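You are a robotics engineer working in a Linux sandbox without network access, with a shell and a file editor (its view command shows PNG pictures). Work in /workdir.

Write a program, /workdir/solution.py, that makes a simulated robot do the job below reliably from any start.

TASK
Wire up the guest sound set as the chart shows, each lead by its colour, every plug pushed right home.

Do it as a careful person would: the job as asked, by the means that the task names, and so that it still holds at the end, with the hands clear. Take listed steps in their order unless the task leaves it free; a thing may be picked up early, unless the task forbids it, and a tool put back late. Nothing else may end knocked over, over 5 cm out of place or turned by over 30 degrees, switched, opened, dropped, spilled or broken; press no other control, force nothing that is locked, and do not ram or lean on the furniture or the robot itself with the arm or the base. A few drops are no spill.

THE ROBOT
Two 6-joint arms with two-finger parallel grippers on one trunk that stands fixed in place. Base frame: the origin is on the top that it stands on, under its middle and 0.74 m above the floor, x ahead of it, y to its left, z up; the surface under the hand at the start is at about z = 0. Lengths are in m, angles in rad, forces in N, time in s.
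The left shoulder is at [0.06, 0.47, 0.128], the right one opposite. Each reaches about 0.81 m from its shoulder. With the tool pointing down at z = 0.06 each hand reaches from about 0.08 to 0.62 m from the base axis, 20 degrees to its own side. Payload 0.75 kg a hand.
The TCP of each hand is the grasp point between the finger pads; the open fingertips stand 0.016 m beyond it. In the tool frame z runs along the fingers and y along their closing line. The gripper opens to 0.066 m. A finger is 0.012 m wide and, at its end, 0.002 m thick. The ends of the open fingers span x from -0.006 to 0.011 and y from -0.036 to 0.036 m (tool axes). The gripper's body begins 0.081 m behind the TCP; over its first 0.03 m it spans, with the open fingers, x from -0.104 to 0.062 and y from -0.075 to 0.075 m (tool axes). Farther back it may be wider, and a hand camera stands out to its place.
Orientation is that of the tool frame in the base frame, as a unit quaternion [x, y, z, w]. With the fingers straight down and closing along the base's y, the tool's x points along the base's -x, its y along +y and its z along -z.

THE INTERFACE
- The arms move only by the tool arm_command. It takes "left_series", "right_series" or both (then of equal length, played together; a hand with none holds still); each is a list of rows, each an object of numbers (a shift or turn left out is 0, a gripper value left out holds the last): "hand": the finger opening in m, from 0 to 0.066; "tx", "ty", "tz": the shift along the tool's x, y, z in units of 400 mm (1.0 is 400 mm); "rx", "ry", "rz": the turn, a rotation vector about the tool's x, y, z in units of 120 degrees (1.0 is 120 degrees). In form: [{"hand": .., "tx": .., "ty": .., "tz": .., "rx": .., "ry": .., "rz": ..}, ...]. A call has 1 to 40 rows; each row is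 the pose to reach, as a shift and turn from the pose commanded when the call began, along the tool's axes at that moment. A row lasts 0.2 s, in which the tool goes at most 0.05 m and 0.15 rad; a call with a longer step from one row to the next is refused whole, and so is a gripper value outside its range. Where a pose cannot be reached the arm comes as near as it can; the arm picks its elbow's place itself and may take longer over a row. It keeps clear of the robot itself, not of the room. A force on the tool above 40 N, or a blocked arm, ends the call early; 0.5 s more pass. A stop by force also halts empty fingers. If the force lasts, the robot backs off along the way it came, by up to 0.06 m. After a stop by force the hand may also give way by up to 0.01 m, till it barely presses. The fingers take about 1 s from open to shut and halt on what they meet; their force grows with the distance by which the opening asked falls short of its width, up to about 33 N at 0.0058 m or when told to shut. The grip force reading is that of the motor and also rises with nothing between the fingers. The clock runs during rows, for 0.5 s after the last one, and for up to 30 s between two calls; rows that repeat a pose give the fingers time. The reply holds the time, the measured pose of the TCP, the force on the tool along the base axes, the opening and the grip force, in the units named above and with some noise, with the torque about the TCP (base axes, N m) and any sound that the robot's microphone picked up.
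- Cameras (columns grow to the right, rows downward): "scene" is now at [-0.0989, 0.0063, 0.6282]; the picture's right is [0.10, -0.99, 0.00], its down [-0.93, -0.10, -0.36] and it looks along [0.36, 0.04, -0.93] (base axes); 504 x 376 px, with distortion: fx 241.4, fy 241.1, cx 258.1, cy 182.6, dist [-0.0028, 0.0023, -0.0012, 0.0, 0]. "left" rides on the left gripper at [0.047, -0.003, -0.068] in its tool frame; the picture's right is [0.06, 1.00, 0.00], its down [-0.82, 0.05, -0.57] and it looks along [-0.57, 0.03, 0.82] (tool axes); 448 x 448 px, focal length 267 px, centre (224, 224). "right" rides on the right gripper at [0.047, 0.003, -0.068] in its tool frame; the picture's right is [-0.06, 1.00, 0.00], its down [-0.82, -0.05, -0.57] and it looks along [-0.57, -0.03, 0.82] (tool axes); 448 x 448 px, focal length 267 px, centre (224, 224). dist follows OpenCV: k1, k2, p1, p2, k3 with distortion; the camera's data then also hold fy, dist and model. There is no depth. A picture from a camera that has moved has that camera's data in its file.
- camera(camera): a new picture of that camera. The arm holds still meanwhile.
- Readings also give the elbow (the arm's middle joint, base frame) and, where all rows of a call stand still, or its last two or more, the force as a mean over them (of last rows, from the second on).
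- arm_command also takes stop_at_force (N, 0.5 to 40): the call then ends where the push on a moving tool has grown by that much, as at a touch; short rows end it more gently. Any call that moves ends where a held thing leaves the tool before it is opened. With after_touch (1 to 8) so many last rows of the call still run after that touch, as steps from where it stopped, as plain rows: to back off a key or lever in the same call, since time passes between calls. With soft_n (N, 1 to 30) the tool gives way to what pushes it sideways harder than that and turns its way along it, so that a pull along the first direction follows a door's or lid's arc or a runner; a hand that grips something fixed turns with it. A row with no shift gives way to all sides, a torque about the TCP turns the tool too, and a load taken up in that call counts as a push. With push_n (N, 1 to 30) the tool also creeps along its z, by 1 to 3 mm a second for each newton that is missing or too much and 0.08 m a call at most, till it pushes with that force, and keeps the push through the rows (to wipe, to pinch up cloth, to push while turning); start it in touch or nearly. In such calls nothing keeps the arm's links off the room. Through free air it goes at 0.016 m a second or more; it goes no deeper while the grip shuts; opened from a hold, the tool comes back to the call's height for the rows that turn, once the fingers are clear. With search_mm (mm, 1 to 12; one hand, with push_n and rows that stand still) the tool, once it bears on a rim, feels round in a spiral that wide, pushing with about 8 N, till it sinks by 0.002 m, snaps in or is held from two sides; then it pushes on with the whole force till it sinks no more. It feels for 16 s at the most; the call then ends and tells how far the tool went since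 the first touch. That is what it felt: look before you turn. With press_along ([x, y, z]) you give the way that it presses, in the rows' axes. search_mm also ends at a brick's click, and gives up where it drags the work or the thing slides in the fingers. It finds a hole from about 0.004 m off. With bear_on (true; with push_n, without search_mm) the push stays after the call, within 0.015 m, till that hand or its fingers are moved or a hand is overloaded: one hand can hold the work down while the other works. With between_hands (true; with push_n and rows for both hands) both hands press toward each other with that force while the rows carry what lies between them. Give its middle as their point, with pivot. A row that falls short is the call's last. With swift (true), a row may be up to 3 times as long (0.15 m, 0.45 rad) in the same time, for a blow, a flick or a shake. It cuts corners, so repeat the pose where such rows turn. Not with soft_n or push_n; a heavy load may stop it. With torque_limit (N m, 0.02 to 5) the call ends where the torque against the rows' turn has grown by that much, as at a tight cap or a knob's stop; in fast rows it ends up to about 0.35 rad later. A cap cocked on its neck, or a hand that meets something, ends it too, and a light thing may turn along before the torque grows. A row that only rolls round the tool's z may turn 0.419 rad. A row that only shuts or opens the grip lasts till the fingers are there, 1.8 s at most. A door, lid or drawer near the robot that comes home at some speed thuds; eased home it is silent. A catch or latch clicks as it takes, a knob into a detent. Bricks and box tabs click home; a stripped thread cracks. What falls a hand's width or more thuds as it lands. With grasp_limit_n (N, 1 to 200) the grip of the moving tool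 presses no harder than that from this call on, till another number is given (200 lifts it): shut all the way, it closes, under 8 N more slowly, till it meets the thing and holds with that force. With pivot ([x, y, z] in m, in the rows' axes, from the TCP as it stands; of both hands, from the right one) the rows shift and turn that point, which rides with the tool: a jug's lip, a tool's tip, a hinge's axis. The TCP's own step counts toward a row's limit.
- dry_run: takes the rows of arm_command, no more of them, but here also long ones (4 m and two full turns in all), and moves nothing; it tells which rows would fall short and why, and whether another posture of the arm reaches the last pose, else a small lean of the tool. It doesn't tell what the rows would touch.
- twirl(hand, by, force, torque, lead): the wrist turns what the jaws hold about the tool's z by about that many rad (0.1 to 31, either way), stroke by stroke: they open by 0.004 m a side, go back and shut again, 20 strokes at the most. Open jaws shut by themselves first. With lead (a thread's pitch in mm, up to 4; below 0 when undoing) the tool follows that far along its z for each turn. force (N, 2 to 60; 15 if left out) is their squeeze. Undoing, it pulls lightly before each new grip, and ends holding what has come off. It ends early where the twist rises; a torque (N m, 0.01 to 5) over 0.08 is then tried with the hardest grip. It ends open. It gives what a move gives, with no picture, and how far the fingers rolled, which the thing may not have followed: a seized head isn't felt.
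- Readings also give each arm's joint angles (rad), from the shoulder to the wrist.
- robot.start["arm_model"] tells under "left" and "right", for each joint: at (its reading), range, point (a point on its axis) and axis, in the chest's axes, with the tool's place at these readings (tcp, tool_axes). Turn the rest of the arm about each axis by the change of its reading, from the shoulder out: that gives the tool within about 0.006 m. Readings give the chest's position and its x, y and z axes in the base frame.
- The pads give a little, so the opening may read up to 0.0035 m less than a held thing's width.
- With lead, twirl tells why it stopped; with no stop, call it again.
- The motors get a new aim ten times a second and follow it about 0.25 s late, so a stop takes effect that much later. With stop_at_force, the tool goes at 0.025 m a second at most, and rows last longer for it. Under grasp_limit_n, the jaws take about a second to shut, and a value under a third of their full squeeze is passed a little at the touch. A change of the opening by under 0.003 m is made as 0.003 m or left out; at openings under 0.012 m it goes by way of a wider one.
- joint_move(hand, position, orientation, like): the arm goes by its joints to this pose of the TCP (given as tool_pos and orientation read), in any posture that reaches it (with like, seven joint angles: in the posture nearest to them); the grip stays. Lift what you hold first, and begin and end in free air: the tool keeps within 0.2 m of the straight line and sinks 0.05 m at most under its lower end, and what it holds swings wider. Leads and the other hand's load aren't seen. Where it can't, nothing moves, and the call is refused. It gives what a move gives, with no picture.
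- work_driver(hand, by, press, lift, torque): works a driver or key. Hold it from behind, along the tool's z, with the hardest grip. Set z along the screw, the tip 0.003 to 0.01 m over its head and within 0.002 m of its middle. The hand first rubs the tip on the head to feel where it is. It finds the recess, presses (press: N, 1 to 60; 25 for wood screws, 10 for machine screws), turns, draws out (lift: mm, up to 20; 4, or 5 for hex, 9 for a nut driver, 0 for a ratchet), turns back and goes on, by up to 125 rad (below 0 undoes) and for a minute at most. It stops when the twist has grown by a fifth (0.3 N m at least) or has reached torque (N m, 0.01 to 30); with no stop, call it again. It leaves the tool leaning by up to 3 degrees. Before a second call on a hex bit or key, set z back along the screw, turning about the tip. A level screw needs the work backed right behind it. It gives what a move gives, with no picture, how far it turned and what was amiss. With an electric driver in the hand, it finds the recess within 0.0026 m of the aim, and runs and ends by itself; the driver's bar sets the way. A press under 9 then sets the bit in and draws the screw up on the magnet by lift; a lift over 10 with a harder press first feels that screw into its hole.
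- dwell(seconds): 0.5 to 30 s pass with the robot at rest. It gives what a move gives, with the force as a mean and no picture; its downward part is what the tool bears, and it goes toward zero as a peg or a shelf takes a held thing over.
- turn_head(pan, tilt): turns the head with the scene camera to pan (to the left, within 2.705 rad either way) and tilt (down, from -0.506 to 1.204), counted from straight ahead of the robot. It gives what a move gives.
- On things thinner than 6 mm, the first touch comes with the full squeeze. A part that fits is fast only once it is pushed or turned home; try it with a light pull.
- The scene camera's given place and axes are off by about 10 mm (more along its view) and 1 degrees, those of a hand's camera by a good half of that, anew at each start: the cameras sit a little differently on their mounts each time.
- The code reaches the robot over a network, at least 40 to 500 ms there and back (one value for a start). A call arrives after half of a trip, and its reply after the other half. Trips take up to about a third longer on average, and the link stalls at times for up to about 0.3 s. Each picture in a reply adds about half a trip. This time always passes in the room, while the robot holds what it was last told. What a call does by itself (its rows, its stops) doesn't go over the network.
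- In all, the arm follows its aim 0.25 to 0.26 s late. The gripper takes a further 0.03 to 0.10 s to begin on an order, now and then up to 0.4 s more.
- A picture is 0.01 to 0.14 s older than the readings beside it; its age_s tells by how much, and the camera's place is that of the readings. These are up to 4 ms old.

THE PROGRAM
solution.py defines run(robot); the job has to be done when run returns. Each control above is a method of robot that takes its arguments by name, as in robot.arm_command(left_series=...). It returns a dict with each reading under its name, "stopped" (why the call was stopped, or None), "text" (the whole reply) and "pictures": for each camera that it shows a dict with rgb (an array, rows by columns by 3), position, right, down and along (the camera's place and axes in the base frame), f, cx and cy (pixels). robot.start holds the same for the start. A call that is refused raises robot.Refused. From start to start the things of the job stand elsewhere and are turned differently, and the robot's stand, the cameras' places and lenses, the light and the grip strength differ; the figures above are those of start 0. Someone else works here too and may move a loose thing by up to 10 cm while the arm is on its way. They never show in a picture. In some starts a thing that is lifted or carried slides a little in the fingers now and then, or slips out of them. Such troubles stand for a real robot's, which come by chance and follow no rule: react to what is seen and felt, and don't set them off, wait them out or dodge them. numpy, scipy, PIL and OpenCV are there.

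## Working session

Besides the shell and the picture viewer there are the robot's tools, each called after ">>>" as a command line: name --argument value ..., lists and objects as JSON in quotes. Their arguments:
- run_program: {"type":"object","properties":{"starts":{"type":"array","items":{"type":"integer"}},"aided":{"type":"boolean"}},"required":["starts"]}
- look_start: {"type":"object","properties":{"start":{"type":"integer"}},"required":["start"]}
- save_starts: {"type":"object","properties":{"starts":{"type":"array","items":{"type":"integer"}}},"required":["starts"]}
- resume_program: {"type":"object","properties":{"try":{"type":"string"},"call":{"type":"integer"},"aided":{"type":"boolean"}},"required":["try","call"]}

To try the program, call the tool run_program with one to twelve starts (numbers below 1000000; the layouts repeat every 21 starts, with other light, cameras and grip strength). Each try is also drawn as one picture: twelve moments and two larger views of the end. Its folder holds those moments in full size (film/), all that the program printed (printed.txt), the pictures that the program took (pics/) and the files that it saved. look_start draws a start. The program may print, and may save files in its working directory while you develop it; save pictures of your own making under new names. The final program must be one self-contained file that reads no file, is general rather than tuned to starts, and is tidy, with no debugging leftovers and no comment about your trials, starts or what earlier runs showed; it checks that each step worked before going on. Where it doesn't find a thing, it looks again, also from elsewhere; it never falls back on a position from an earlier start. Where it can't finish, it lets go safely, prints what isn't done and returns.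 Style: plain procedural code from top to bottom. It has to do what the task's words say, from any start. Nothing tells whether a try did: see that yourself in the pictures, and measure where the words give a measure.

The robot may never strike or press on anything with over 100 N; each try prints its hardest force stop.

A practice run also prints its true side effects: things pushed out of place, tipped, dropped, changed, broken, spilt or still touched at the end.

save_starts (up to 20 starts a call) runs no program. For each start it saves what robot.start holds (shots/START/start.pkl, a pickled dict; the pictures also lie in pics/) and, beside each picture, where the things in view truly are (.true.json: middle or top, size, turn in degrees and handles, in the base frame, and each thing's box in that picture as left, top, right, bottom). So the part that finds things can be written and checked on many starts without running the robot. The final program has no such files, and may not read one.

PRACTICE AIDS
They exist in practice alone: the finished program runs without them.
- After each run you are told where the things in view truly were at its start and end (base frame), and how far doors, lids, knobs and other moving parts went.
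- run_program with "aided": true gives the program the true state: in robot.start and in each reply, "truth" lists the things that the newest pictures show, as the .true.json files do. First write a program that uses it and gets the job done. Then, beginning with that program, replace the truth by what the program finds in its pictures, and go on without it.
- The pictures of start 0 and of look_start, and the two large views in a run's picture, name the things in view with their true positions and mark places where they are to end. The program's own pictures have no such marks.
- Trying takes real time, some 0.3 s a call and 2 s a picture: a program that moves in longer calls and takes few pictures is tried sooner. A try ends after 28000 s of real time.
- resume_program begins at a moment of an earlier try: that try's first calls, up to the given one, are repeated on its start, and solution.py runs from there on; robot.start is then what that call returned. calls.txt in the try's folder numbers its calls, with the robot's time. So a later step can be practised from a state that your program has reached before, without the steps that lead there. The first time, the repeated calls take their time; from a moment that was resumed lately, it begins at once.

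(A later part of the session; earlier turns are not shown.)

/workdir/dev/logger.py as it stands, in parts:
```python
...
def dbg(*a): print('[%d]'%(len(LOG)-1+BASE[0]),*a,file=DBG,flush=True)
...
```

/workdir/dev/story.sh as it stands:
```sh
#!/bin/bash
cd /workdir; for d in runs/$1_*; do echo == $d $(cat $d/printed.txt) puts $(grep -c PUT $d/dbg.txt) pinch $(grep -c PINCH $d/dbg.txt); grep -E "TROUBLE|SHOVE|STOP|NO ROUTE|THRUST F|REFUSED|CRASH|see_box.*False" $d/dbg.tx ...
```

>>> run_program --starts '[364140,506018,742062,52502,653415,355342,83972,228463,168410,524280,658159,351948]'

```text
start 364140: the program ran to its end; ended at 685 s after 465 calls; force stops 0; side effects: none; picture: runs/044_start364140/film.png
truly, at the start (base frame, m): yellow lead middle [0.189, 0.186, 0.003]; yellow plug middle [0.116, 0.069, 0.006], turned 144.0 degrees; yellow plug middle [0.149, 0.045, 0.006], turned 144.0 degrees; red lead middle [0.261, 0.361, 0.003]; red plug middle [0.237, 0.211, 0.007], turned 179.0 degrees; red plug middle [0.279, 0.21, 0.007], turned 179.0 degrees; blue lead middle [0.237, -0.149, 0.003]; blue plug middle [0.227, 0.002, 0.007], turned -4.0 degrees; blue plug middle [0.269, -0.001, 0.007], turned -4.0 degrees; purple lead middle [0.085, -0.179, 0.003]; purple plug middle [0.132, -0.046, 0.006], turned -28.0 degrees; purple plug middle [0.169, -0.066, 0.006], turned -28.0 degrees; headphone amp middle [0.367, -0.092, 0.037], turned -85.0 degrees; audio interface middle [0.359, 0.101, 0.039], turned -92.0 degrees; jingle player middle [0.366, 0.423, 0.032], turned -87.0 degrees; mic preamp middle [0.357, 0.293, 0.037], turned -83.0 degrees
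truly, at the end (base frame, m): yellow lead middle [0.19, 0.297, 0.012]; yellow plug middle [0.318, 0.184, 0.03], turned -90.0 degrees; yellow plug middle [0.318, 0.424, 0.03], turned -90.0 degrees; red lead middle [0.181, 0.21, 0.013]; red plug middle [0.326, 0.129, 0.03], turned -90.0 degrees; red plug middle [0.326, 0.294, 0.03], turned -90.0 degrees; blue lead middle [0.181, -0.011, 0.013]; blue plug middle [0.326, 0.069, 0.03], turned -90.0 degrees; blue plug middle [0.326, -0.091, 0.03], turned -90.0 degrees; purple lead middle [0.192, -0.113, 0.012]; purple plug middle [0.315, 0.014, 0.029], turned -90.0 degrees; purple plug middle [0.316, -0.238, 0.03], turned -90.0 degrees; jingle player middle [0.381, 0.424, 0.032], turned -90.0 degrees; mic preamp middle [0.381, 0.295, 0.037], turned -90.0 degrees; field recorder middle [0.381, -0.238, 0.031], turned -90.0 degrees; audio interface middle [0.381, 0.099, 0.039], turned -90.0 degrees

start 506018: the program ran to its end; ended at 650 s after 511 calls; force stops 0; side effects: none; picture: runs/044_start506018/film.png
truly, at the start (base frame, m): yellow lead middle [0.225, 0.239, 0.003]; yellow plug middle [0.256, 0.098, 0.006], turned -159.0 degrees; yellow plug middle [0.295, 0.113, 0.006], turned -159.0 degrees; red lead middle [0.349, 0.284, 0.003]; red plug middle [0.361, 0.135, 0.007], turned -173.0 degrees; red plug middle [0.403, 0.14, 0.007], turned -173.0 degrees; blue lead middle [0.319, -0.12, 0.003]; blue plug middle [0.331, 0.032, 0.007], turned -13.0 degrees; blue plug middle [0.372, 0.022, 0.007], turned -12.0 degrees; purple lead middle [0.237, -0.194, 0.003]; purple plug middle [0.232, -0.052, 0.006], turned -6.0 degrees; purple plug middle [0.273, -0.057, 0.006], turned -6.0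 degrees; headphone amp middle [0.469, -0.127, 0.037], turned -81.0 degrees; audio interface middle [0.48, 0.06, 0.039], turned -90.0 degrees; mic preamp middle [0.448, 0.25, 0.037], turned -99.0 degrees; field recorder middle [0.471, -0.261, 0.031], turned -90.0 degrees
truly, at the end (base frame, m): yellow lead middle [0.289, 0.256, 0.012]; yellow plug middle [0.418, 0.145, 0.03], turned -90.0 degrees; yellow plug middle [0.418, 0.381, 0.03], turned -90.0 degrees; red lead middle [0.289, 0.184, 0.014]; red plug middle [0.426, 0.09, 0.03], turned -90.0 degrees; red plug middle [0.426, 0.245, 0.03], turned -90.0 degrees; blue lead middle [0.281, -0.045, 0.013]; blue plug middle [0.426, 0.03, 0.03], turned -90.0 degrees; blue plug middle [0.426, -0.124, 0.03], turned -90.0 degrees; purple lead middle [0.289, -0.144, 0.013]; purple plug middle [0.415, -0.025, 0.03], turned -90.0 degrees; purple plug middle [0.415, -0.26, 0.03], turned -90.0 degrees; jingle player middle [0.481, 0.381, 0.032], turned -90.0 degrees; field recorder middle [0.481, -0.26, 0.031], turned -90.0 degrees; mic preamp middle [0.481, 0.245, 0.037], turned -90.0 degrees; headphone amp middle [0.481, -0.124, 0.037], turned -90.0 degrees

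start 742062: the program ran to its end; ended at 693 s after 461 calls; force stops 0; side effects: none; picture: runs/044_start742062/film.png
truly, at the start (base frame, m): yellow lead middle [0.228, 0.192, 0.003]; yellow plug middle [0.199, 0.064, 0.006], turned 154.0 degrees; yellow plug middle [0.236, 0.046, 0.006], turned 154.0 degrees; red lead middle [0.256, 0.329, 0.003]; red plug middle [0.253, 0.182, 0.007], turned 178.0 degrees; red plug middle [0.295, 0.181, 0.007], turned 178.0 degrees; blue lead middle [0.232, -0.186, 0.003]; blue plug middle [0.217, -0.035, 0.007], turned -2.0 degrees; blue plug middle [0.259, -0.037, 0.007], turned -2.0 degrees; purple lead middle [0.144, -0.119, 0.003]; purple plug middle [0.108, 0.018, 0.006], turned 6.0 degrees; purple plug middle [0.15, 0.022, 0.006], turned 6.0 degrees; headphone amp middle [0.341, -0.078, 0.037], turned -88.0 degrees; audio interface middle [0.38, 0.11, 0.039], turned -90.0 degrees; field recorder middle [0.361, -0.2, 0.031], turned -91.0 degrees; wiring chart middle [0.544, 0.105, 0.139], turned -91.0 degrees
truly, at the end (base frame, m): yellow lead middle [0.192, 0.302, 0.014]; yellow plug middle [0.318, 0.195, 0.03], turned -90.0 degrees; yellow plug middle [0.318, 0.435, 0.03], turned -90.0 degrees; red lead middle [0.182, 0.225, 0.012]; red plug middle [0.326, 0.14, 0.03], turned -90.0 degrees; red plug middle [0.326, 0.309, 0.03], turned -90.0 degrees; blue lead middle [0.181, 0.002, 0.013]; blue plug middle [0.326, 0.08, 0.03], turned -90.0 degrees; blue plug middle [0.326, -0.076, 0.03], turned -90.0 degrees; purple lead middle [0.188, -0.089, 0.013]; purple plug middle [0.315, 0.024, 0.03], turned -90.0 degrees; purple plug middle [0.315, -0.199, 0.03], turned -91.0 degrees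; jingle player middle [0.381, 0.435, 0.032], turned -90.0 degrees; mic preamp middle [0.381, 0.309, 0.037], turned -90.0 degrees; field recorder middle [0.381, -0.199, 0.031], turned -90.0 degrees; audio interface middle [0.381, 0.11, 0.039], turned -90.0 degrees

start 52502: the program ran to its end; ended at 693 s after 455 calls; force stops 0; side effects: none; picture: runs/044_start52502/film.png
truly, at the start (base frame, m): yellow lead middle [0.225, 0.239, 0.003]; yellow plug middle [0.255, 0.098, 0.006], turned -159.0 degrees; yellow plug middle [0.295, 0.113, 0.006], turned -159.0 degrees; red lead middle [0.349, 0.284, 0.003]; red plug middle [0.361, 0.135, 0.007], turned -173.0 degrees; red plug middle [0.403, 0.14, 0.007], turned -173.0 degrees; blue lead middle [0.319, -0.119, 0.003]; blue plug middle [0.331, 0.032, 0.007], turned -12.0 degrees; blue plug middle [0.372, 0.023, 0.007], turned -12.0 degrees; purple lead middle [0.237, -0.193, 0.003]; purple plug middle [0.232, -0.052, 0.006], turned -6.0 degrees; purple plug middle [0.273, -0.057, 0.006], turned -6.0 degrees; headphone amp middle [0.469, -0.127, 0.037], turned -81.0 degrees; audio interface middle [0.48, 0.06, 0.039], turned -90.0 degrees; mic preamp middle [0.448, 0.25, 0.037], turned -99.0 degrees; field recorder middle [0.471, -0.261, 0.031], turned -89.0 degrees
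truly, at the end (base frame, m): yellow lead middle [0.289, 0.265, 0.013]; yellow plug middle [0.418, 0.145, 0.03], turned -90.0 degrees; yellow plug middle [0.418, 0.382, 0.03], turned -90.0 degrees; red lead middle [0.282, 0.156, 0.014]; red plug middle [0.426, 0.09, 0.03], turned -90.0 degrees; red plug middle [0.426, 0.247, 0.03], turned -90.0 degrees; blue lead middle [0.281, -0.046, 0.013]; blue plug middle [0.426, 0.03, 0.03], turned -90.0 degrees; blue plug middle [0.426, -0.124, 0.03], turned -90.0 degrees; purple lead middle [0.289, -0.144, 0.013]; purple plug middle [0.415, -0.025, 0.03], turned -90.0 degrees; purple plug middle [0.416, -0.261, 0.03], turned -90.0 degrees; jingle player middle [0.481, 0.382, 0.032], turned -90.0 degrees; field recorder middle [0.481, -0.261, 0.031], turned -90.0 degrees; mic preamp middle [0.481, 0.247, 0.037], turned -90.0 degrees; headphone amp middle [0.481, -0.124, 0.037], turned -90.0 degrees

start 653415: the program ran to its end; ended at 562 s after 434 calls; force stops 0; side effects: none; picture: runs/044_start653415/film.png
truly, at the start (base frame, m): yellow lead middle [0.189, 0.186, 0.003]; yellow plug middle [0.116, 0.069, 0.006], turned 144.0 degrees; yellow plug middle [0.149, 0.044, 0.006], turned 144.0 degrees; red lead middle [0.261, 0.361, 0.003]; red plug middle [0.237, 0.211, 0.007], turned 179.0 degrees; red plug middle [0.279, 0.21, 0.007], turned 179.0 degrees; blue lead middle [0.237, -0.149, 0.003]; blue plug middle [0.227, 0.002, 0.007], turned -4.0 degrees; blue plug middle [0.269, -0.001, 0.007], turned -4.0 degrees; purple lead middle [0.085, -0.179, 0.003]; purple plug middle [0.132, -0.046, 0.006], turned -28.0 degrees; purple plug middle [0.169, -0.066, 0.006], turned -28.0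 degrees; jingle player middle [0.366, 0.423, 0.032], turned -87.0 degrees; field recorder middle [0.366, -0.235, 0.031], turned -98.0 degrees; mic preamp middle [0.358, 0.292, 0.037], turned -83.0 degrees; headphone amp middle [0.367, -0.092, 0.037], turned -85.0 degrees
truly, at the end (base frame, m): yellow lead middle [0.189, 0.299, 0.014]; yellow plug middle [0.318, 0.189, 0.03], turned -90.0 degrees; yellow plug middle [0.318, 0.424, 0.03], turned -90.0 degrees; red lead middle [0.182, 0.218, 0.012]; red plug middle [0.326, 0.134, 0.03], turned -90.0 degrees; red plug middle [0.326, 0.294, 0.03], turned -90.0 degrees; blue lead middle [0.181, -0.008, 0.013]; blue plug middle [0.326, 0.074, 0.03], turned -90.0 degrees; blue plug middle [0.326, -0.091, 0.03], turned -90.0 degrees; purple lead middle [0.192, -0.111, 0.013]; purple plug middle [0.315, 0.018, 0.03], turned -89.0 degrees; purple plug middle [0.315, -0.238, 0.03], turned -90.0 degrees; jingle player middle [0.381, 0.424, 0.032], turned -90.0 degrees; mic preamp middle [0.381, 0.294, 0.037], turned -90.0 degrees; field recorder middle [0.381, -0.238, 0.031], turned -90.0 degrees; audio interface middle [0.381, 0.104, 0.039], turned -90.0 degrees

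start 355342: the program ran to its end; ended at 710 s after 459 calls; force stops 0; side effects: none; picture: runs/044_start355342/film.png
truly, at the start (base frame, m): yellow lead middle [0.226, 0.295, 0.003]; yellow plug middle [0.145, 0.176, 0.006], turned 155.0 degrees; yellow plug middle [0.183, 0.158, 0.006], turned 155.0 degrees; red lead middle [0.288, 0.298, 0.035]; red plug middle [0.233, 0.164, 0.007], turned 171.0 degrees; red plug middle [0.275, 0.158, 0.007], turned 171.0 degrees; blue lead middle [0.17, -0.26, 0.003]; blue plug middle [0.238, -0.124, 0.007], turned -35.0 degrees; blue plug middle [0.273, -0.148, 0.007], turned -35.0 degrees; purple lead middle [0.084, -0.223, 0.003]; purple plug middle [0.103, -0.083, 0.006], turned -16.0 degrees; purple plug middle [0.143, -0.094, 0.006], turned -16.0 degrees; headphone amp middle [0.368, -0.179, 0.037], turned -91.0 degrees; mic preamp middle [0.368, 0.203, 0.037], turned -95.0 degrees; audio interface middle [0.38, 0.01, 0.039], turned -90.0 degrees; field recorder middle [0.38, -0.315, 0.031], turned -90.0 degrees
truly, at the end (base frame, m): yellow lead middle [0.189, 0.213, 0.015]; yellow plug middle [0.318, 0.095, 0.03], turned -90.0 degrees; yellow plug middle [0.318, 0.335, 0.03], turned -89.0 degrees; red lead middle [0.21, 0.183, 0.02]; red plug middle [0.326, 0.04, 0.03], turned -90.0 degrees; red plug middle [0.326, 0.203, 0.03], turned -90.0 degrees; blue lead middle [0.19, -0.123, 0.014]; blue plug middle [0.326, -0.02, 0.03], turned -90.0 degrees; blue plug middle [0.326, -0.18, 0.03], turned -90.0 degrees; purple lead middle [0.19, -0.188, 0.013]; purple plug middle [0.316, -0.075, 0.03], turned -90.0 degrees; purple plug middle [0.315, -0.315, 0.03], turned -90.0 degrees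; jingle player middle [0.381, 0.335, 0.032], turned -90.0 degrees; field recorder middle [0.381, -0.315, 0.031], turned -90.0 degrees; mic preamp middle [0.381, 0.202, 0.037], turned -90.0 degrees; headphone amp middle [0.381, -0.181, 0.037], turned -90.0 degrees

start 83972: the program ran to its end; ended at 733 s after 489 calls; force stops 0; side effects: none; picture: runs/044_start83972/film.png
truly, at the start (base frame, m): yellow lead middle [0.159, 0.226, 0.003]; yellow plug middle [0.14, 0.083, 0.006], turned -179.0 degrees; yellow plug middle [0.182, 0.084, 0.006], turned -179.0 degrees; red lead middle [0.253, 0.255, 0.003]; red plug middle [0.22, 0.107, 0.007], turned 175.0 degrees; red plug middle [0.261, 0.103, 0.007], turned 175.0 degrees; blue lead middle [0.181, -0.188, 0.004]; blue plug middle [0.214, -0.041, 0.007], turned -15.0 degrees; blue plug middle [0.253, -0.054, 0.007], turned -21.0 degrees; purple lead middle [0.124, -0.131, 0.004]; purple plug middle [0.078, 0.002, 0.006], turned 11.0 degrees; purple plug middle [0.12, 0.01, 0.006], turned 7.0 degrees; mic preamp middle [0.333, 0.211, 0.037], turned -79.0 degrees; audio interface middle [0.354, 0.014, 0.039], turned -85.0 degrees; headphone amp middle [0.344, -0.188, 0.037], turned -83.0 degrees; jingle player middle [0.362, 0.341, 0.032], turned -85.0 degrees
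truly, at the end (base frame, m): yellow lead middle [0.19, 0.223, 0.012]; yellow plug middle [0.318, 0.101, 0.03], turned -90.0 degrees; yellow plug middle [0.318, 0.342, 0.03], turned -90.0 degrees; red lead middle [0.182, 0.13, 0.013]; red plug middle [0.326, 0.046, 0.03], turned -90.0 degrees; red plug middle [0.326, 0.215, 0.03], turned -90.0 degrees; blue lead middle [0.23, -0.17, 0.015]; blue plug middle [0.326, -0.015, 0.03], turned -89.0 degrees; blue plug middle [0.326, -0.187, 0.03], turned -90.0 degrees; purple lead middle [0.214, -0.188, 0.018]; purple plug middle [0.315, -0.069, 0.03], turned -90.0 degrees; purple plug middle [0.315, -0.322, 0.03], turned -90.0 degrees; jingle player middle [0.381, 0.343, 0.032], turned -90.0 degrees; field recorder middle [0.381, -0.322, 0.031], turned -90.0 degrees; mic preamp middle [0.381, 0.215, 0.037], turned -90.0 degrees; headphone amp middle [0.381, -0.187, 0.037], turned -90.0 degrees

start 228463: the program ran to its end; ended at 733 s after 476 calls; force stops 0; side effects: none; picture: runs/044_start228463/film.png
truly, at the start (base frame, m): yellow lead middle [0.099, 0.192, 0.003]; yellow plug middle [0.097, 0.048, 0.006], turned -172.0 degrees; yellow plug middle [0.139, 0.054, 0.006], turned -172.0 degrees; red lead middle [0.219, 0.258, 0.003]; red plug middle [0.219, 0.106, 0.007], turned -172.0 degrees; red plug middle [0.26, 0.112, 0.007], turned -172.0 degrees; blue lead middle [0.297, -0.187, 0.041]; blue plug middle [0.254, -0.06, 0.007], turned -5.0 degrees; blue plug middle [0.297, -0.064, 0.007], turned -5.0 degrees; purple lead middle [0.211, -0.165, 0.003]; purple plug middle [0.131, -0.049, 0.006], turned 26.0 degrees; purple plug middle [0.169, -0.03, 0.006], turned 26.0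 degrees; headphone amp middle [0.34, -0.186, 0.037], turned -99.0 degrees; mic preamp middle [0.37, 0.199, 0.037], turned -90.0 degrees; audio interface middle [0.38, 0.01, 0.039], turned -90.0 degrees; wiring chart middle [0.536, -0.045, 0.139], turned -91.0 degrees
truly, at the end (base frame, m): yellow lead middle [0.19, 0.21, 0.012]; yellow plug middle [0.318, 0.095, 0.03], turned -90.0 degrees; yellow plug middle [0.318, 0.337, 0.03], turned -90.0 degrees; red lead middle [0.19, 0.141, 0.014]; red plug middle [0.326, 0.04, 0.03], turned -90.0 degrees; red plug middle [0.326, 0.199, 0.03], turned -90.0 degrees; blue lead middle [0.205, -0.147, 0.021]; blue plug middle [0.326, -0.02, 0.03], turned -90.0 degrees; blue plug middle [0.326, -0.187, 0.03], turned -90.0 degrees; purple lead middle [0.193, -0.207, 0.013]; purple plug middle [0.316, -0.075, 0.03], turned -90.0 degrees; purple plug middle [0.316, -0.334, 0.03], turned -90.0 degrees; field recorder middle [0.381, -0.334, 0.031], turned -90.0 degrees; jingle player middle [0.381, 0.337, 0.032], turned -90.0 degrees; mic preamp middle [0.381, 0.199, 0.037], turned -90.0 degrees; headphone amp middle [0.381, -0.187, 0.037], turned -90.0 degrees

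start 168410: the program ran to its end; ended at 694 s after 481 calls; force stops 0; side effects: none; picture: runs/044_start168410/film.png
truly, at the start (base frame, m): yellow lead middle [0.103, 0.204, 0.003]; yellow plug middle [0.1, 0.06, 0.006], turned -173.0 degrees; yellow plug middle [0.141, 0.065, 0.006], turned -173.0 degrees; red lead middle [0.26, 0.219, 0.003]; red plug middle [0.214, 0.074, 0.007], turned 171.0 degrees; red plug middle [0.255, 0.067, 0.007], turned 171.0 degrees; blue lead middle [0.235, -0.183, 0.004]; blue plug middle [0.2, -0.038, 0.007], turned 11.0 degrees; blue plug middle [0.242, -0.03, 0.007], turned 11.0 degrees; purple lead middle [0.191, -0.238, 0.003]; purple plug middle [0.11, -0.122, 0.006], turned 27.0 degrees; purple plug middle [0.147, -0.103, 0.006], turned 27.0 degrees; mic preamp middle [0.358, 0.196, 0.037], turned -88.0 degrees; headphone amp middle [0.373, -0.182, 0.037], turned -86.0 degrees; audio interface middle [0.346, 0.008, 0.039], turned -96.0 degrees; field recorder middle [0.332, -0.312, 0.031], turned -88.0 degrees
truly, at the end (base frame, m): yellow lead middle [0.19, 0.207, 0.012]; yellow plug middle [0.318, 0.091, 0.03], turned -90.0 degrees; yellow plug middle [0.318, 0.337, 0.03], turned -90.0 degrees; red lead middle [0.19, 0.138, 0.014]; red plug middle [0.326, 0.036, 0.03], turned -90.0 degrees; red plug middle [0.326, 0.195, 0.03], turned -90.0 degrees; blue lead middle [0.181, -0.095, 0.013]; blue plug middle [0.326, -0.024, 0.03], turned -90.0 degrees; blue plug middle [0.326, -0.181, 0.03], turned -90.0 degrees; purple lead middle [0.189, -0.197, 0.012]; purple plug middle [0.315, -0.079, 0.03], turned -90.0 degrees; purple plug middle [0.315, -0.312, 0.03], turned -90.0 degrees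; jingle player middle [0.381, 0.337, 0.032], turned -90.0 degrees; field recorder middle [0.381, -0.312, 0.031], turned -90.0 degrees; mic preamp middle [0.381, 0.195, 0.037], turned -90.0 degrees; headphone amp middle [0.381, -0.181, 0.037], turned -90.0 degrees

start 524280: the program ran to its end; ended at 639 s after 451 calls; force stops 0; side effects: none; picture: runs/044_start524280/film.png
truly, at the start (base frame, m): yellow lead middle [0.128, 0.241, 0.003]; yellow plug middle [0.102, 0.1, 0.006], turned 178.0 degrees; yellow plug middle [0.143, 0.098, 0.006], turned 178.0 degrees; red lead middle [0.226, 0.307, 0.003]; red plug middle [0.216, 0.156, 0.007], turned -176.0 degrees; red plug middle [0.257, 0.159, 0.007], turned -176.0 degrees; blue lead middle [0.208, -0.204, 0.003]; blue plug middle [0.198, -0.05, 0.007], turned -14.0 degrees; blue plug middle [0.239, -0.06, 0.007], turned -14.0 degrees; purple lead middle [0.077, -0.259, 0.003]; purple plug middle [0.128, -0.128, 0.006], turned -30.0 degrees; purple plug middle [0.165, -0.149, 0.006], turned -30.0 degrees; mic preamp middle [0.363, 0.205, 0.037], turned -91.0 degrees; headphone amp middle [0.346, -0.19, 0.037], turned -92.0 degrees; audio interface middle [0.361, 0.018, 0.039], turned -86.0 degrees; wiring chart middle [0.542, 0.01, 0.139], turned -90.0 degrees
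truly, at the end (base frame, m): yellow lead middle [0.188, 0.218, 0.012]; yellow plug middle [0.318, 0.104, 0.03], turned -90.0 degrees; yellow plug middle [0.318, 0.329, 0.03], turned -90.0 degrees; red lead middle [0.181, 0.127, 0.013]; red plug middle [0.326, 0.049, 0.03], turned -90.0 degrees; red plug middle [0.326, 0.203, 0.03], turned -90.0 degrees; blue lead middle [0.183, -0.11, 0.014]; blue plug middle [0.326, -0.011, 0.03], turned -90.0 degrees; blue plug middle [0.326, -0.192, 0.03], turned -90.0 degrees; purple lead middle [0.193, -0.197, 0.013]; purple plug middle [0.315, -0.067, 0.03], turned -90.0 degrees; purple plug middle [0.316, -0.325, 0.03], turned -90.0 degrees; field recorder middle [0.381, -0.325, 0.031], turned -90.0 degrees; jingle player middle [0.381, 0.329, 0.032], turned -90.0 degrees; mic preamp middle [0.381, 0.203, 0.037], turned -90.0 degrees; headphone amp middle [0.381, -0.192, 0.037], turned -90.0 degrees

start 658159: the program ran to its end; ended at 679 s after 454 calls; force stops 0; side effects: none; picture: runs/044_start658159/film.png
truly, at the start (base frame, m): yellow lead middle [0.19, 0.209, 0.004]; yellow plug middle [0.102, 0.095, 0.006], turned 150.0 degrees; yellow plug middle [0.138, 0.075, 0.006], turned 152.0 degrees; red lead middle [0.253, 0.261, 0.004]; red plug middle [0.232, 0.115, 0.007], turned 175.0 degrees; red plug middle [0.27, 0.107, 0.007], turned -180.0 degrees; blue lead middle [0.211, -0.218, 0.003]; blue plug middle [0.21, -0.067, 0.007], turned -8.0 degrees; blue plug middle [0.252, -0.072, 0.007], turned -7.0 degrees; purple lead middle [0.14, -0.178, 0.003]; purple plug middle [0.095, -0.044, 0.006], turned 10.0 degrees; purple plug middle [0.136, -0.037, 0.006], turned 10.0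 degrees; mic preamp middle [0.358, 0.21, 0.037], turned -97.0 degrees; audio interface middle [0.355, 0.018, 0.039], turned -84.0 degrees; headphone amp middle [0.376, -0.173, 0.037], turned -89.0 degrees; jingle player middle [0.373, 0.336, 0.032], turned -89.0 degrees
truly, at the end (base frame, m): yellow lead middle [0.256, 0.24, 0.017]; yellow plug middle [0.318, 0.098, 0.03], turned -91.0 degrees; yellow plug middle [0.318, 0.336, 0.03], turned -90.0 degrees; red lead middle [0.251, 0.17, 0.016]; red plug middle [0.326, 0.043, 0.03], turned -90.0 degrees; red plug middle [0.326, 0.207, 0.03], turned -90.0 degrees; blue lead middle [0.19, -0.117, 0.014]; blue plug middle [0.326, -0.017, 0.03], turned -90.0 degrees; blue plug middle [0.326, -0.172, 0.03], turned -90.0 degrees; purple lead middle [0.188, -0.18, 0.013]; purple plug middle [0.315, -0.072, 0.03], turned -90.0 degrees; purple plug middle [0.315, -0.3, 0.03], turned -90.0 degrees; jingle player middle [0.381, 0.336, 0.032], turned -90.0 degrees; field recorder middle [0.381, -0.3, 0.031], turned -90.0 degrees; mic preamp middle [0.381, 0.208, 0.037], turned -90.0 degrees; headphone amp middle [0.381, -0.172, 0.037], turned -90.0 degrees

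start 351948: the program ran to its end; ended at 812 s after 460 calls; force stops 0; side effects: none; picture: runs/044_start351948/film.png
truly, at the start (base frame, m): yellow lead middle [0.205, 0.333, 0.003]; yellow plug middle [0.177, 0.191, 0.006], turned 178.0 degrees; yellow plug middle [0.219, 0.19, 0.006], turned 175.0 degrees; red lead middle [0.249, 0.237, 0.004]; red plug middle [0.275, 0.088, 0.007], turned -163.0 degrees; red plug middle [0.314, 0.101, 0.007], turned -157.0 degrees; blue lead middle [0.29, -0.211, 0.003]; blue plug middle [0.291, -0.059, 0.007], turned -8.0 degrees; blue plug middle [0.333, -0.065, 0.007], turned -8.0 degrees; purple lead middle [0.124, -0.144, 0.003]; purple plug middle [0.139, -0.003, 0.006], turned -15.0 degrees; purple plug middle [0.179, -0.014, 0.006], turned -15.0 degrees; mic preamp middle [0.386, 0.25, 0.037], turned -97.0 degrees; headphone amp middle [0.428, -0.134, 0.037], turned -92.0 degrees; audio interface middle [0.418, 0.06, 0.039], turned -90.0 degrees; jingle player middle [0.4, 0.392, 0.032], turned -67.0 degrees
truly, at the end (base frame, m): yellow lead middle [0.245, 0.27, 0.015]; yellow plug middle [0.368, 0.145, 0.03], turned -90.0 degrees; yellow plug middle [0.368, 0.409, 0.03], turned -90.0 degrees; red lead middle [0.25, 0.22, 0.013]; red plug middle [0.376, 0.09, 0.03], turned -90.0 degrees; red plug middle [0.376, 0.249, 0.03], turned -90.0 degrees; blue lead middle [0.232, -0.056, 0.012]; blue plug middle [0.376, 0.03, 0.03], turned -90.0 degrees; blue plug middle [0.376, -0.135, 0.03], turned -90.0 degrees; purple lead middle [0.242, -0.154, 0.014]; purple plug middle [0.365, -0.025, 0.03], turned -90.0 degrees; purple plug middle [0.365, -0.281, 0.03], turned -90.0 degrees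; jingle player middle [0.431, 0.41, 0.032], turned -90.0 degrees; field recorder middle [0.431, -0.28, 0.031], turned -90.0 degrees; mic preamp middle [0.431, 0.249, 0.037], turned -90.0 degrees; headphone amp middle [0.431, -0.135, 0.037], turned -90.0 degrees
```

```bash
cd /workdir && dev/story.sh 044 | cut -c1-110 | head -60; cat > /tmp/o.py <<'EOF'
import re,glob,collections,numpy as np
S=collections.defaultdict(list); T=collections.defaultdict(list)
for d in glob.glob('runs/038_*')+glob.glob('runs/041_*')+glob.glob('runs/044_*'):
    snap=None
    for l in open(d+'/dbg.txt'):
        if 'THRUST' in l: snap='True' in l
        if m:=re.search(r'INSPECT (\w+) .* True out (\S+)',l):
            k={'yellow':'mini','purple':'flat'}.get(m[1],'jack')
            (S if snap in(True,None) else T)[k].append(float(m[2])); snap=None
for k in S: print(k,len(S[k]),np.percentile(S[k],[0,1,50,99,100]),sorted(S[k])[-5:],'nosnap',sorted(T[k]))
EOF
python3 /tmp/o.py
```

```text
== runs/044_start168410 puts 1 pinch 0
== runs/044_start228463 puts 0 pinch 0
[171]   THRUST False
[172] see_box mic preamp False ((11, 25), (3, 3), (0, 0)) 1.2 [333.  196.1   0.5]
[176] SHOVE
== runs/044_start351948 puts 0 pinch 0
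[336]   THRUST False
== runs/044_start355342 puts 1 pinch 0
== runs/044_start364140 puts 1 pinch 0
== runs/044_start506018 puts 1 pinch 0
[170]   THRUST False
[171] see_box mic preamp False ((7, 12), (2, 5), (0, 0)) 0.8 [438.1 249.7   0.1]
[175] SHOVE
[356]   THRUST False
[357] see_box headphone amp False ((0, 10), (6, 6), (0, 0)) 2.6 [ 432.6 -132.     0.9]
[433] STOP stopped in row 4 (right hand): the held thing left the tool; the commanded pose is now the measured
[433] TROUBLE in grab the purple plug did not come up
== runs/044_start524280 puts 0 pinch 0
== runs/044_start52502 puts 0 pinch 1
== runs/044_start653415 puts 0 pinch 0
== runs/044_start658159 puts 0 pinch 0
[421]   THRUST False
[422] see_box audio interface False ((18, 23), (1, 1), (0, 0)) 1.4 [331.4  12.    0.4]
== runs/044_start742062 puts 1 pinch 0
== runs/044_start83972 puts 1 pinch 0
mini 150 [-2.300e+00 -1.351e+00 -4.000e-01  2.000e-03  1.000e-01] [-0.1, -0.1, -0.1, 0.1, 0.1] nosnap [2.9]
jack 301 [-0.9 -0.9 -0.4  0.   0.4] [0.0, -0.0, -0.0, 0.1, 0.4] nosnap [3.3, 4.7, 10.0, 12.5]
flat 144 [-0.4   -0.4    0.1    0.614  0.7  ] [0.5, 0.5, 0.5, 0.7, 0.7] nosnap []
```

```bash
cd /workdir && python3 - <<'EOF'
import glob,re
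s=''.join(open(f).read() for f in sorted(glob.glob('src/[0-9]*.py'))).rstrip('\n')+'\n'
open('solution.py','w').write(s)
compile(s,'solution.py','exec')
print(len(s.split('\n')),'lines; 4+ blank runs:',len(re.findall(r'\n{4,}',s)),'; trailing ws:',len(re.findall(r' +\n',s)))
print('defs not preceded by 2 blanks:',[m for m in re.findall(r'([^\n]+)\n{1,2}def ',s) if not m.startswith('#')])
EOF
grep -n -i -E "open\(|pickle|dbg|debug|truth|trial|import |print\(|start [0-9]|layout|earlier|imwrite" solution.py; grep -n -E '^\s*#' solution.py | cut -c1-150; cp solution.py final_045.py; python3 -c "
import random; random.seed(11)
print([20]+[random.randrange(600,40000)*21+l for l in (20,3,7,8,10,12,13,17,18,16,5)])"
```

```text
1578 lines; 4+ blank runs: 0 ; trailing ws: 0
defs not preceded by 2 blanks: []
3:from itertools import product
4:from types import SimpleNamespace
6:import cv2
7:import numpy as np
8:from scipy.spatial.transform import Rotation
996:    """Pairs of tilt and lean in radians; the earlier in their lists, the sooner."""
1574:        print("Not done: nothing is wired, since %s." % bot.trouble)
1577:            print("Not done: the %s plug is not home in the %s's %s socket." % (job.colour, job.box.name, job.label))
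19:# Where a hand looks for plugs: so far before the interface, so far to its own side, and its heading in degrees.
27:# A box's frame: the middle of its front's lower edge, x into the box. Sockets are (label, y, kind).
38:# Where the chart draws the sockets, if its green panel is at -1 and its orange one at 1.
41:# A plug's frame: the middle of its barrel's front, x along the pin. Sizes across are half sizes.
42:# home: how far the barrel may seem to stand off its box when the plug is right in.
50:# hue: the way from the table's colour in (log red/green, log blue/green); tint: weights that bring the colour out;
51:# ink: the angle of that way, from the paper's colour, for its line on the chart.
64:# ---------------------------------------------------------------- arms
298:# ---------------------------------------------------------------- pictures
480:# ---------------------------------------------------------------- the hand's camera and fingers
522:# ---------------------------------------------------------------- where the hands and the boxes are
523:# One filter holds each joint's offset from its reading and each box's x, y and heading.
623:# ---------------------------------------------------------------- plugs and cords in pictures
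758:# ---------------------------------------------------------------- the head's camera
815:# ---------------------------------------------------------------- the chart
871:# ---------------------------------------------------------------- keeping clear
1002:# ---------------------------------------------------------------- the boxes
1100:# ---------------------------------------------------------------- taking a plug
1378:# ---------------------------------------------------------------- plugging in
1507:# ---------------------------------------------------------------- the job
1529:            # The arm on the socket's own side can push harder.
1558:    # The rounds go on till one finds every plug home without having pushed anything.
[20, 635207, 782988, 653443, 634439, 711511, 820986, 273958, 266738, 717126, 667375, 268826]
```

```bash
cd /workdir && grep -E '^def |"""' src/20_edges.py src/30_fingers.py -h | cut -c1-140
```

```text
def make_view(picture):
    """A picture with its camera's place: R holds the picture's right, down and viewing direction."""
def pixels(view, points):
    """Where points, given in the camera's own frame, show in the picture."""
def sample(image, uv):
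def in_picture(view, uv, border=2):
def find_edges(image, uv, normals, reach, signed):
    """Offset (px) and strength of the best edge on each normal; signed edges fall along it."""
def fit_outline(view, outline, groups, start, prior, reaches, hidden=None):
    """Moves a model's parameters till its outline lies on the picture's edges.
    """
def edge_grain(image, hidden):
    """The edges' directions as doubled angles, so that clutter cancels out."""
def search_outline(view, grain, outline, mean, cov, count, keep=4):
    """The likeliest few parameter sets, by drawing ever closer round those that lie best on edges."""
def straight_edge(a, b, outward, count):
    """Points from a to b (camera frame) with the normals that show them as an outline."""
def joined(parts):
def circle(centre, u, v, radius, count):
    """A circle in the plane of u and v; its normals lie square to it as the camera sees it."""
def grazing(a, b, radius):
    """Where the sight grazes a rounded edge, from an eye a and b beyond its two faces; and whether it does."""
def rounded_box(R, t, low, high, radius, counts):
    """The silhouette of a box with rounded edges whose frame is R, t in the camera's frame."""
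def flanks(R, t, back, front, count):
    """The two sides of a cone round the frame's x; back and front are (x, radius)."""
def rim(R, t, x, way, radius, rounding, count):
    """The silhouette of the rounded end, at x and facing this way, of a cylinder round the frame's x."""
def clear_of(part, a, b, radius):
    """The part without the points whose line of sight passes a rod from a to b."""
def finger_corners(mount, gap, side):
    """A finger's outline, from its far edge round the tip to its near ridge, in the camera's frame."""
def finger_outline(mount, gap):
def finger_mask(view, mount, gap, margin=3):
def fit_mount(view, given, gap):
    """The camera's true place and axes in the tool frame, from the outline of the dark fingers; or None."""
```

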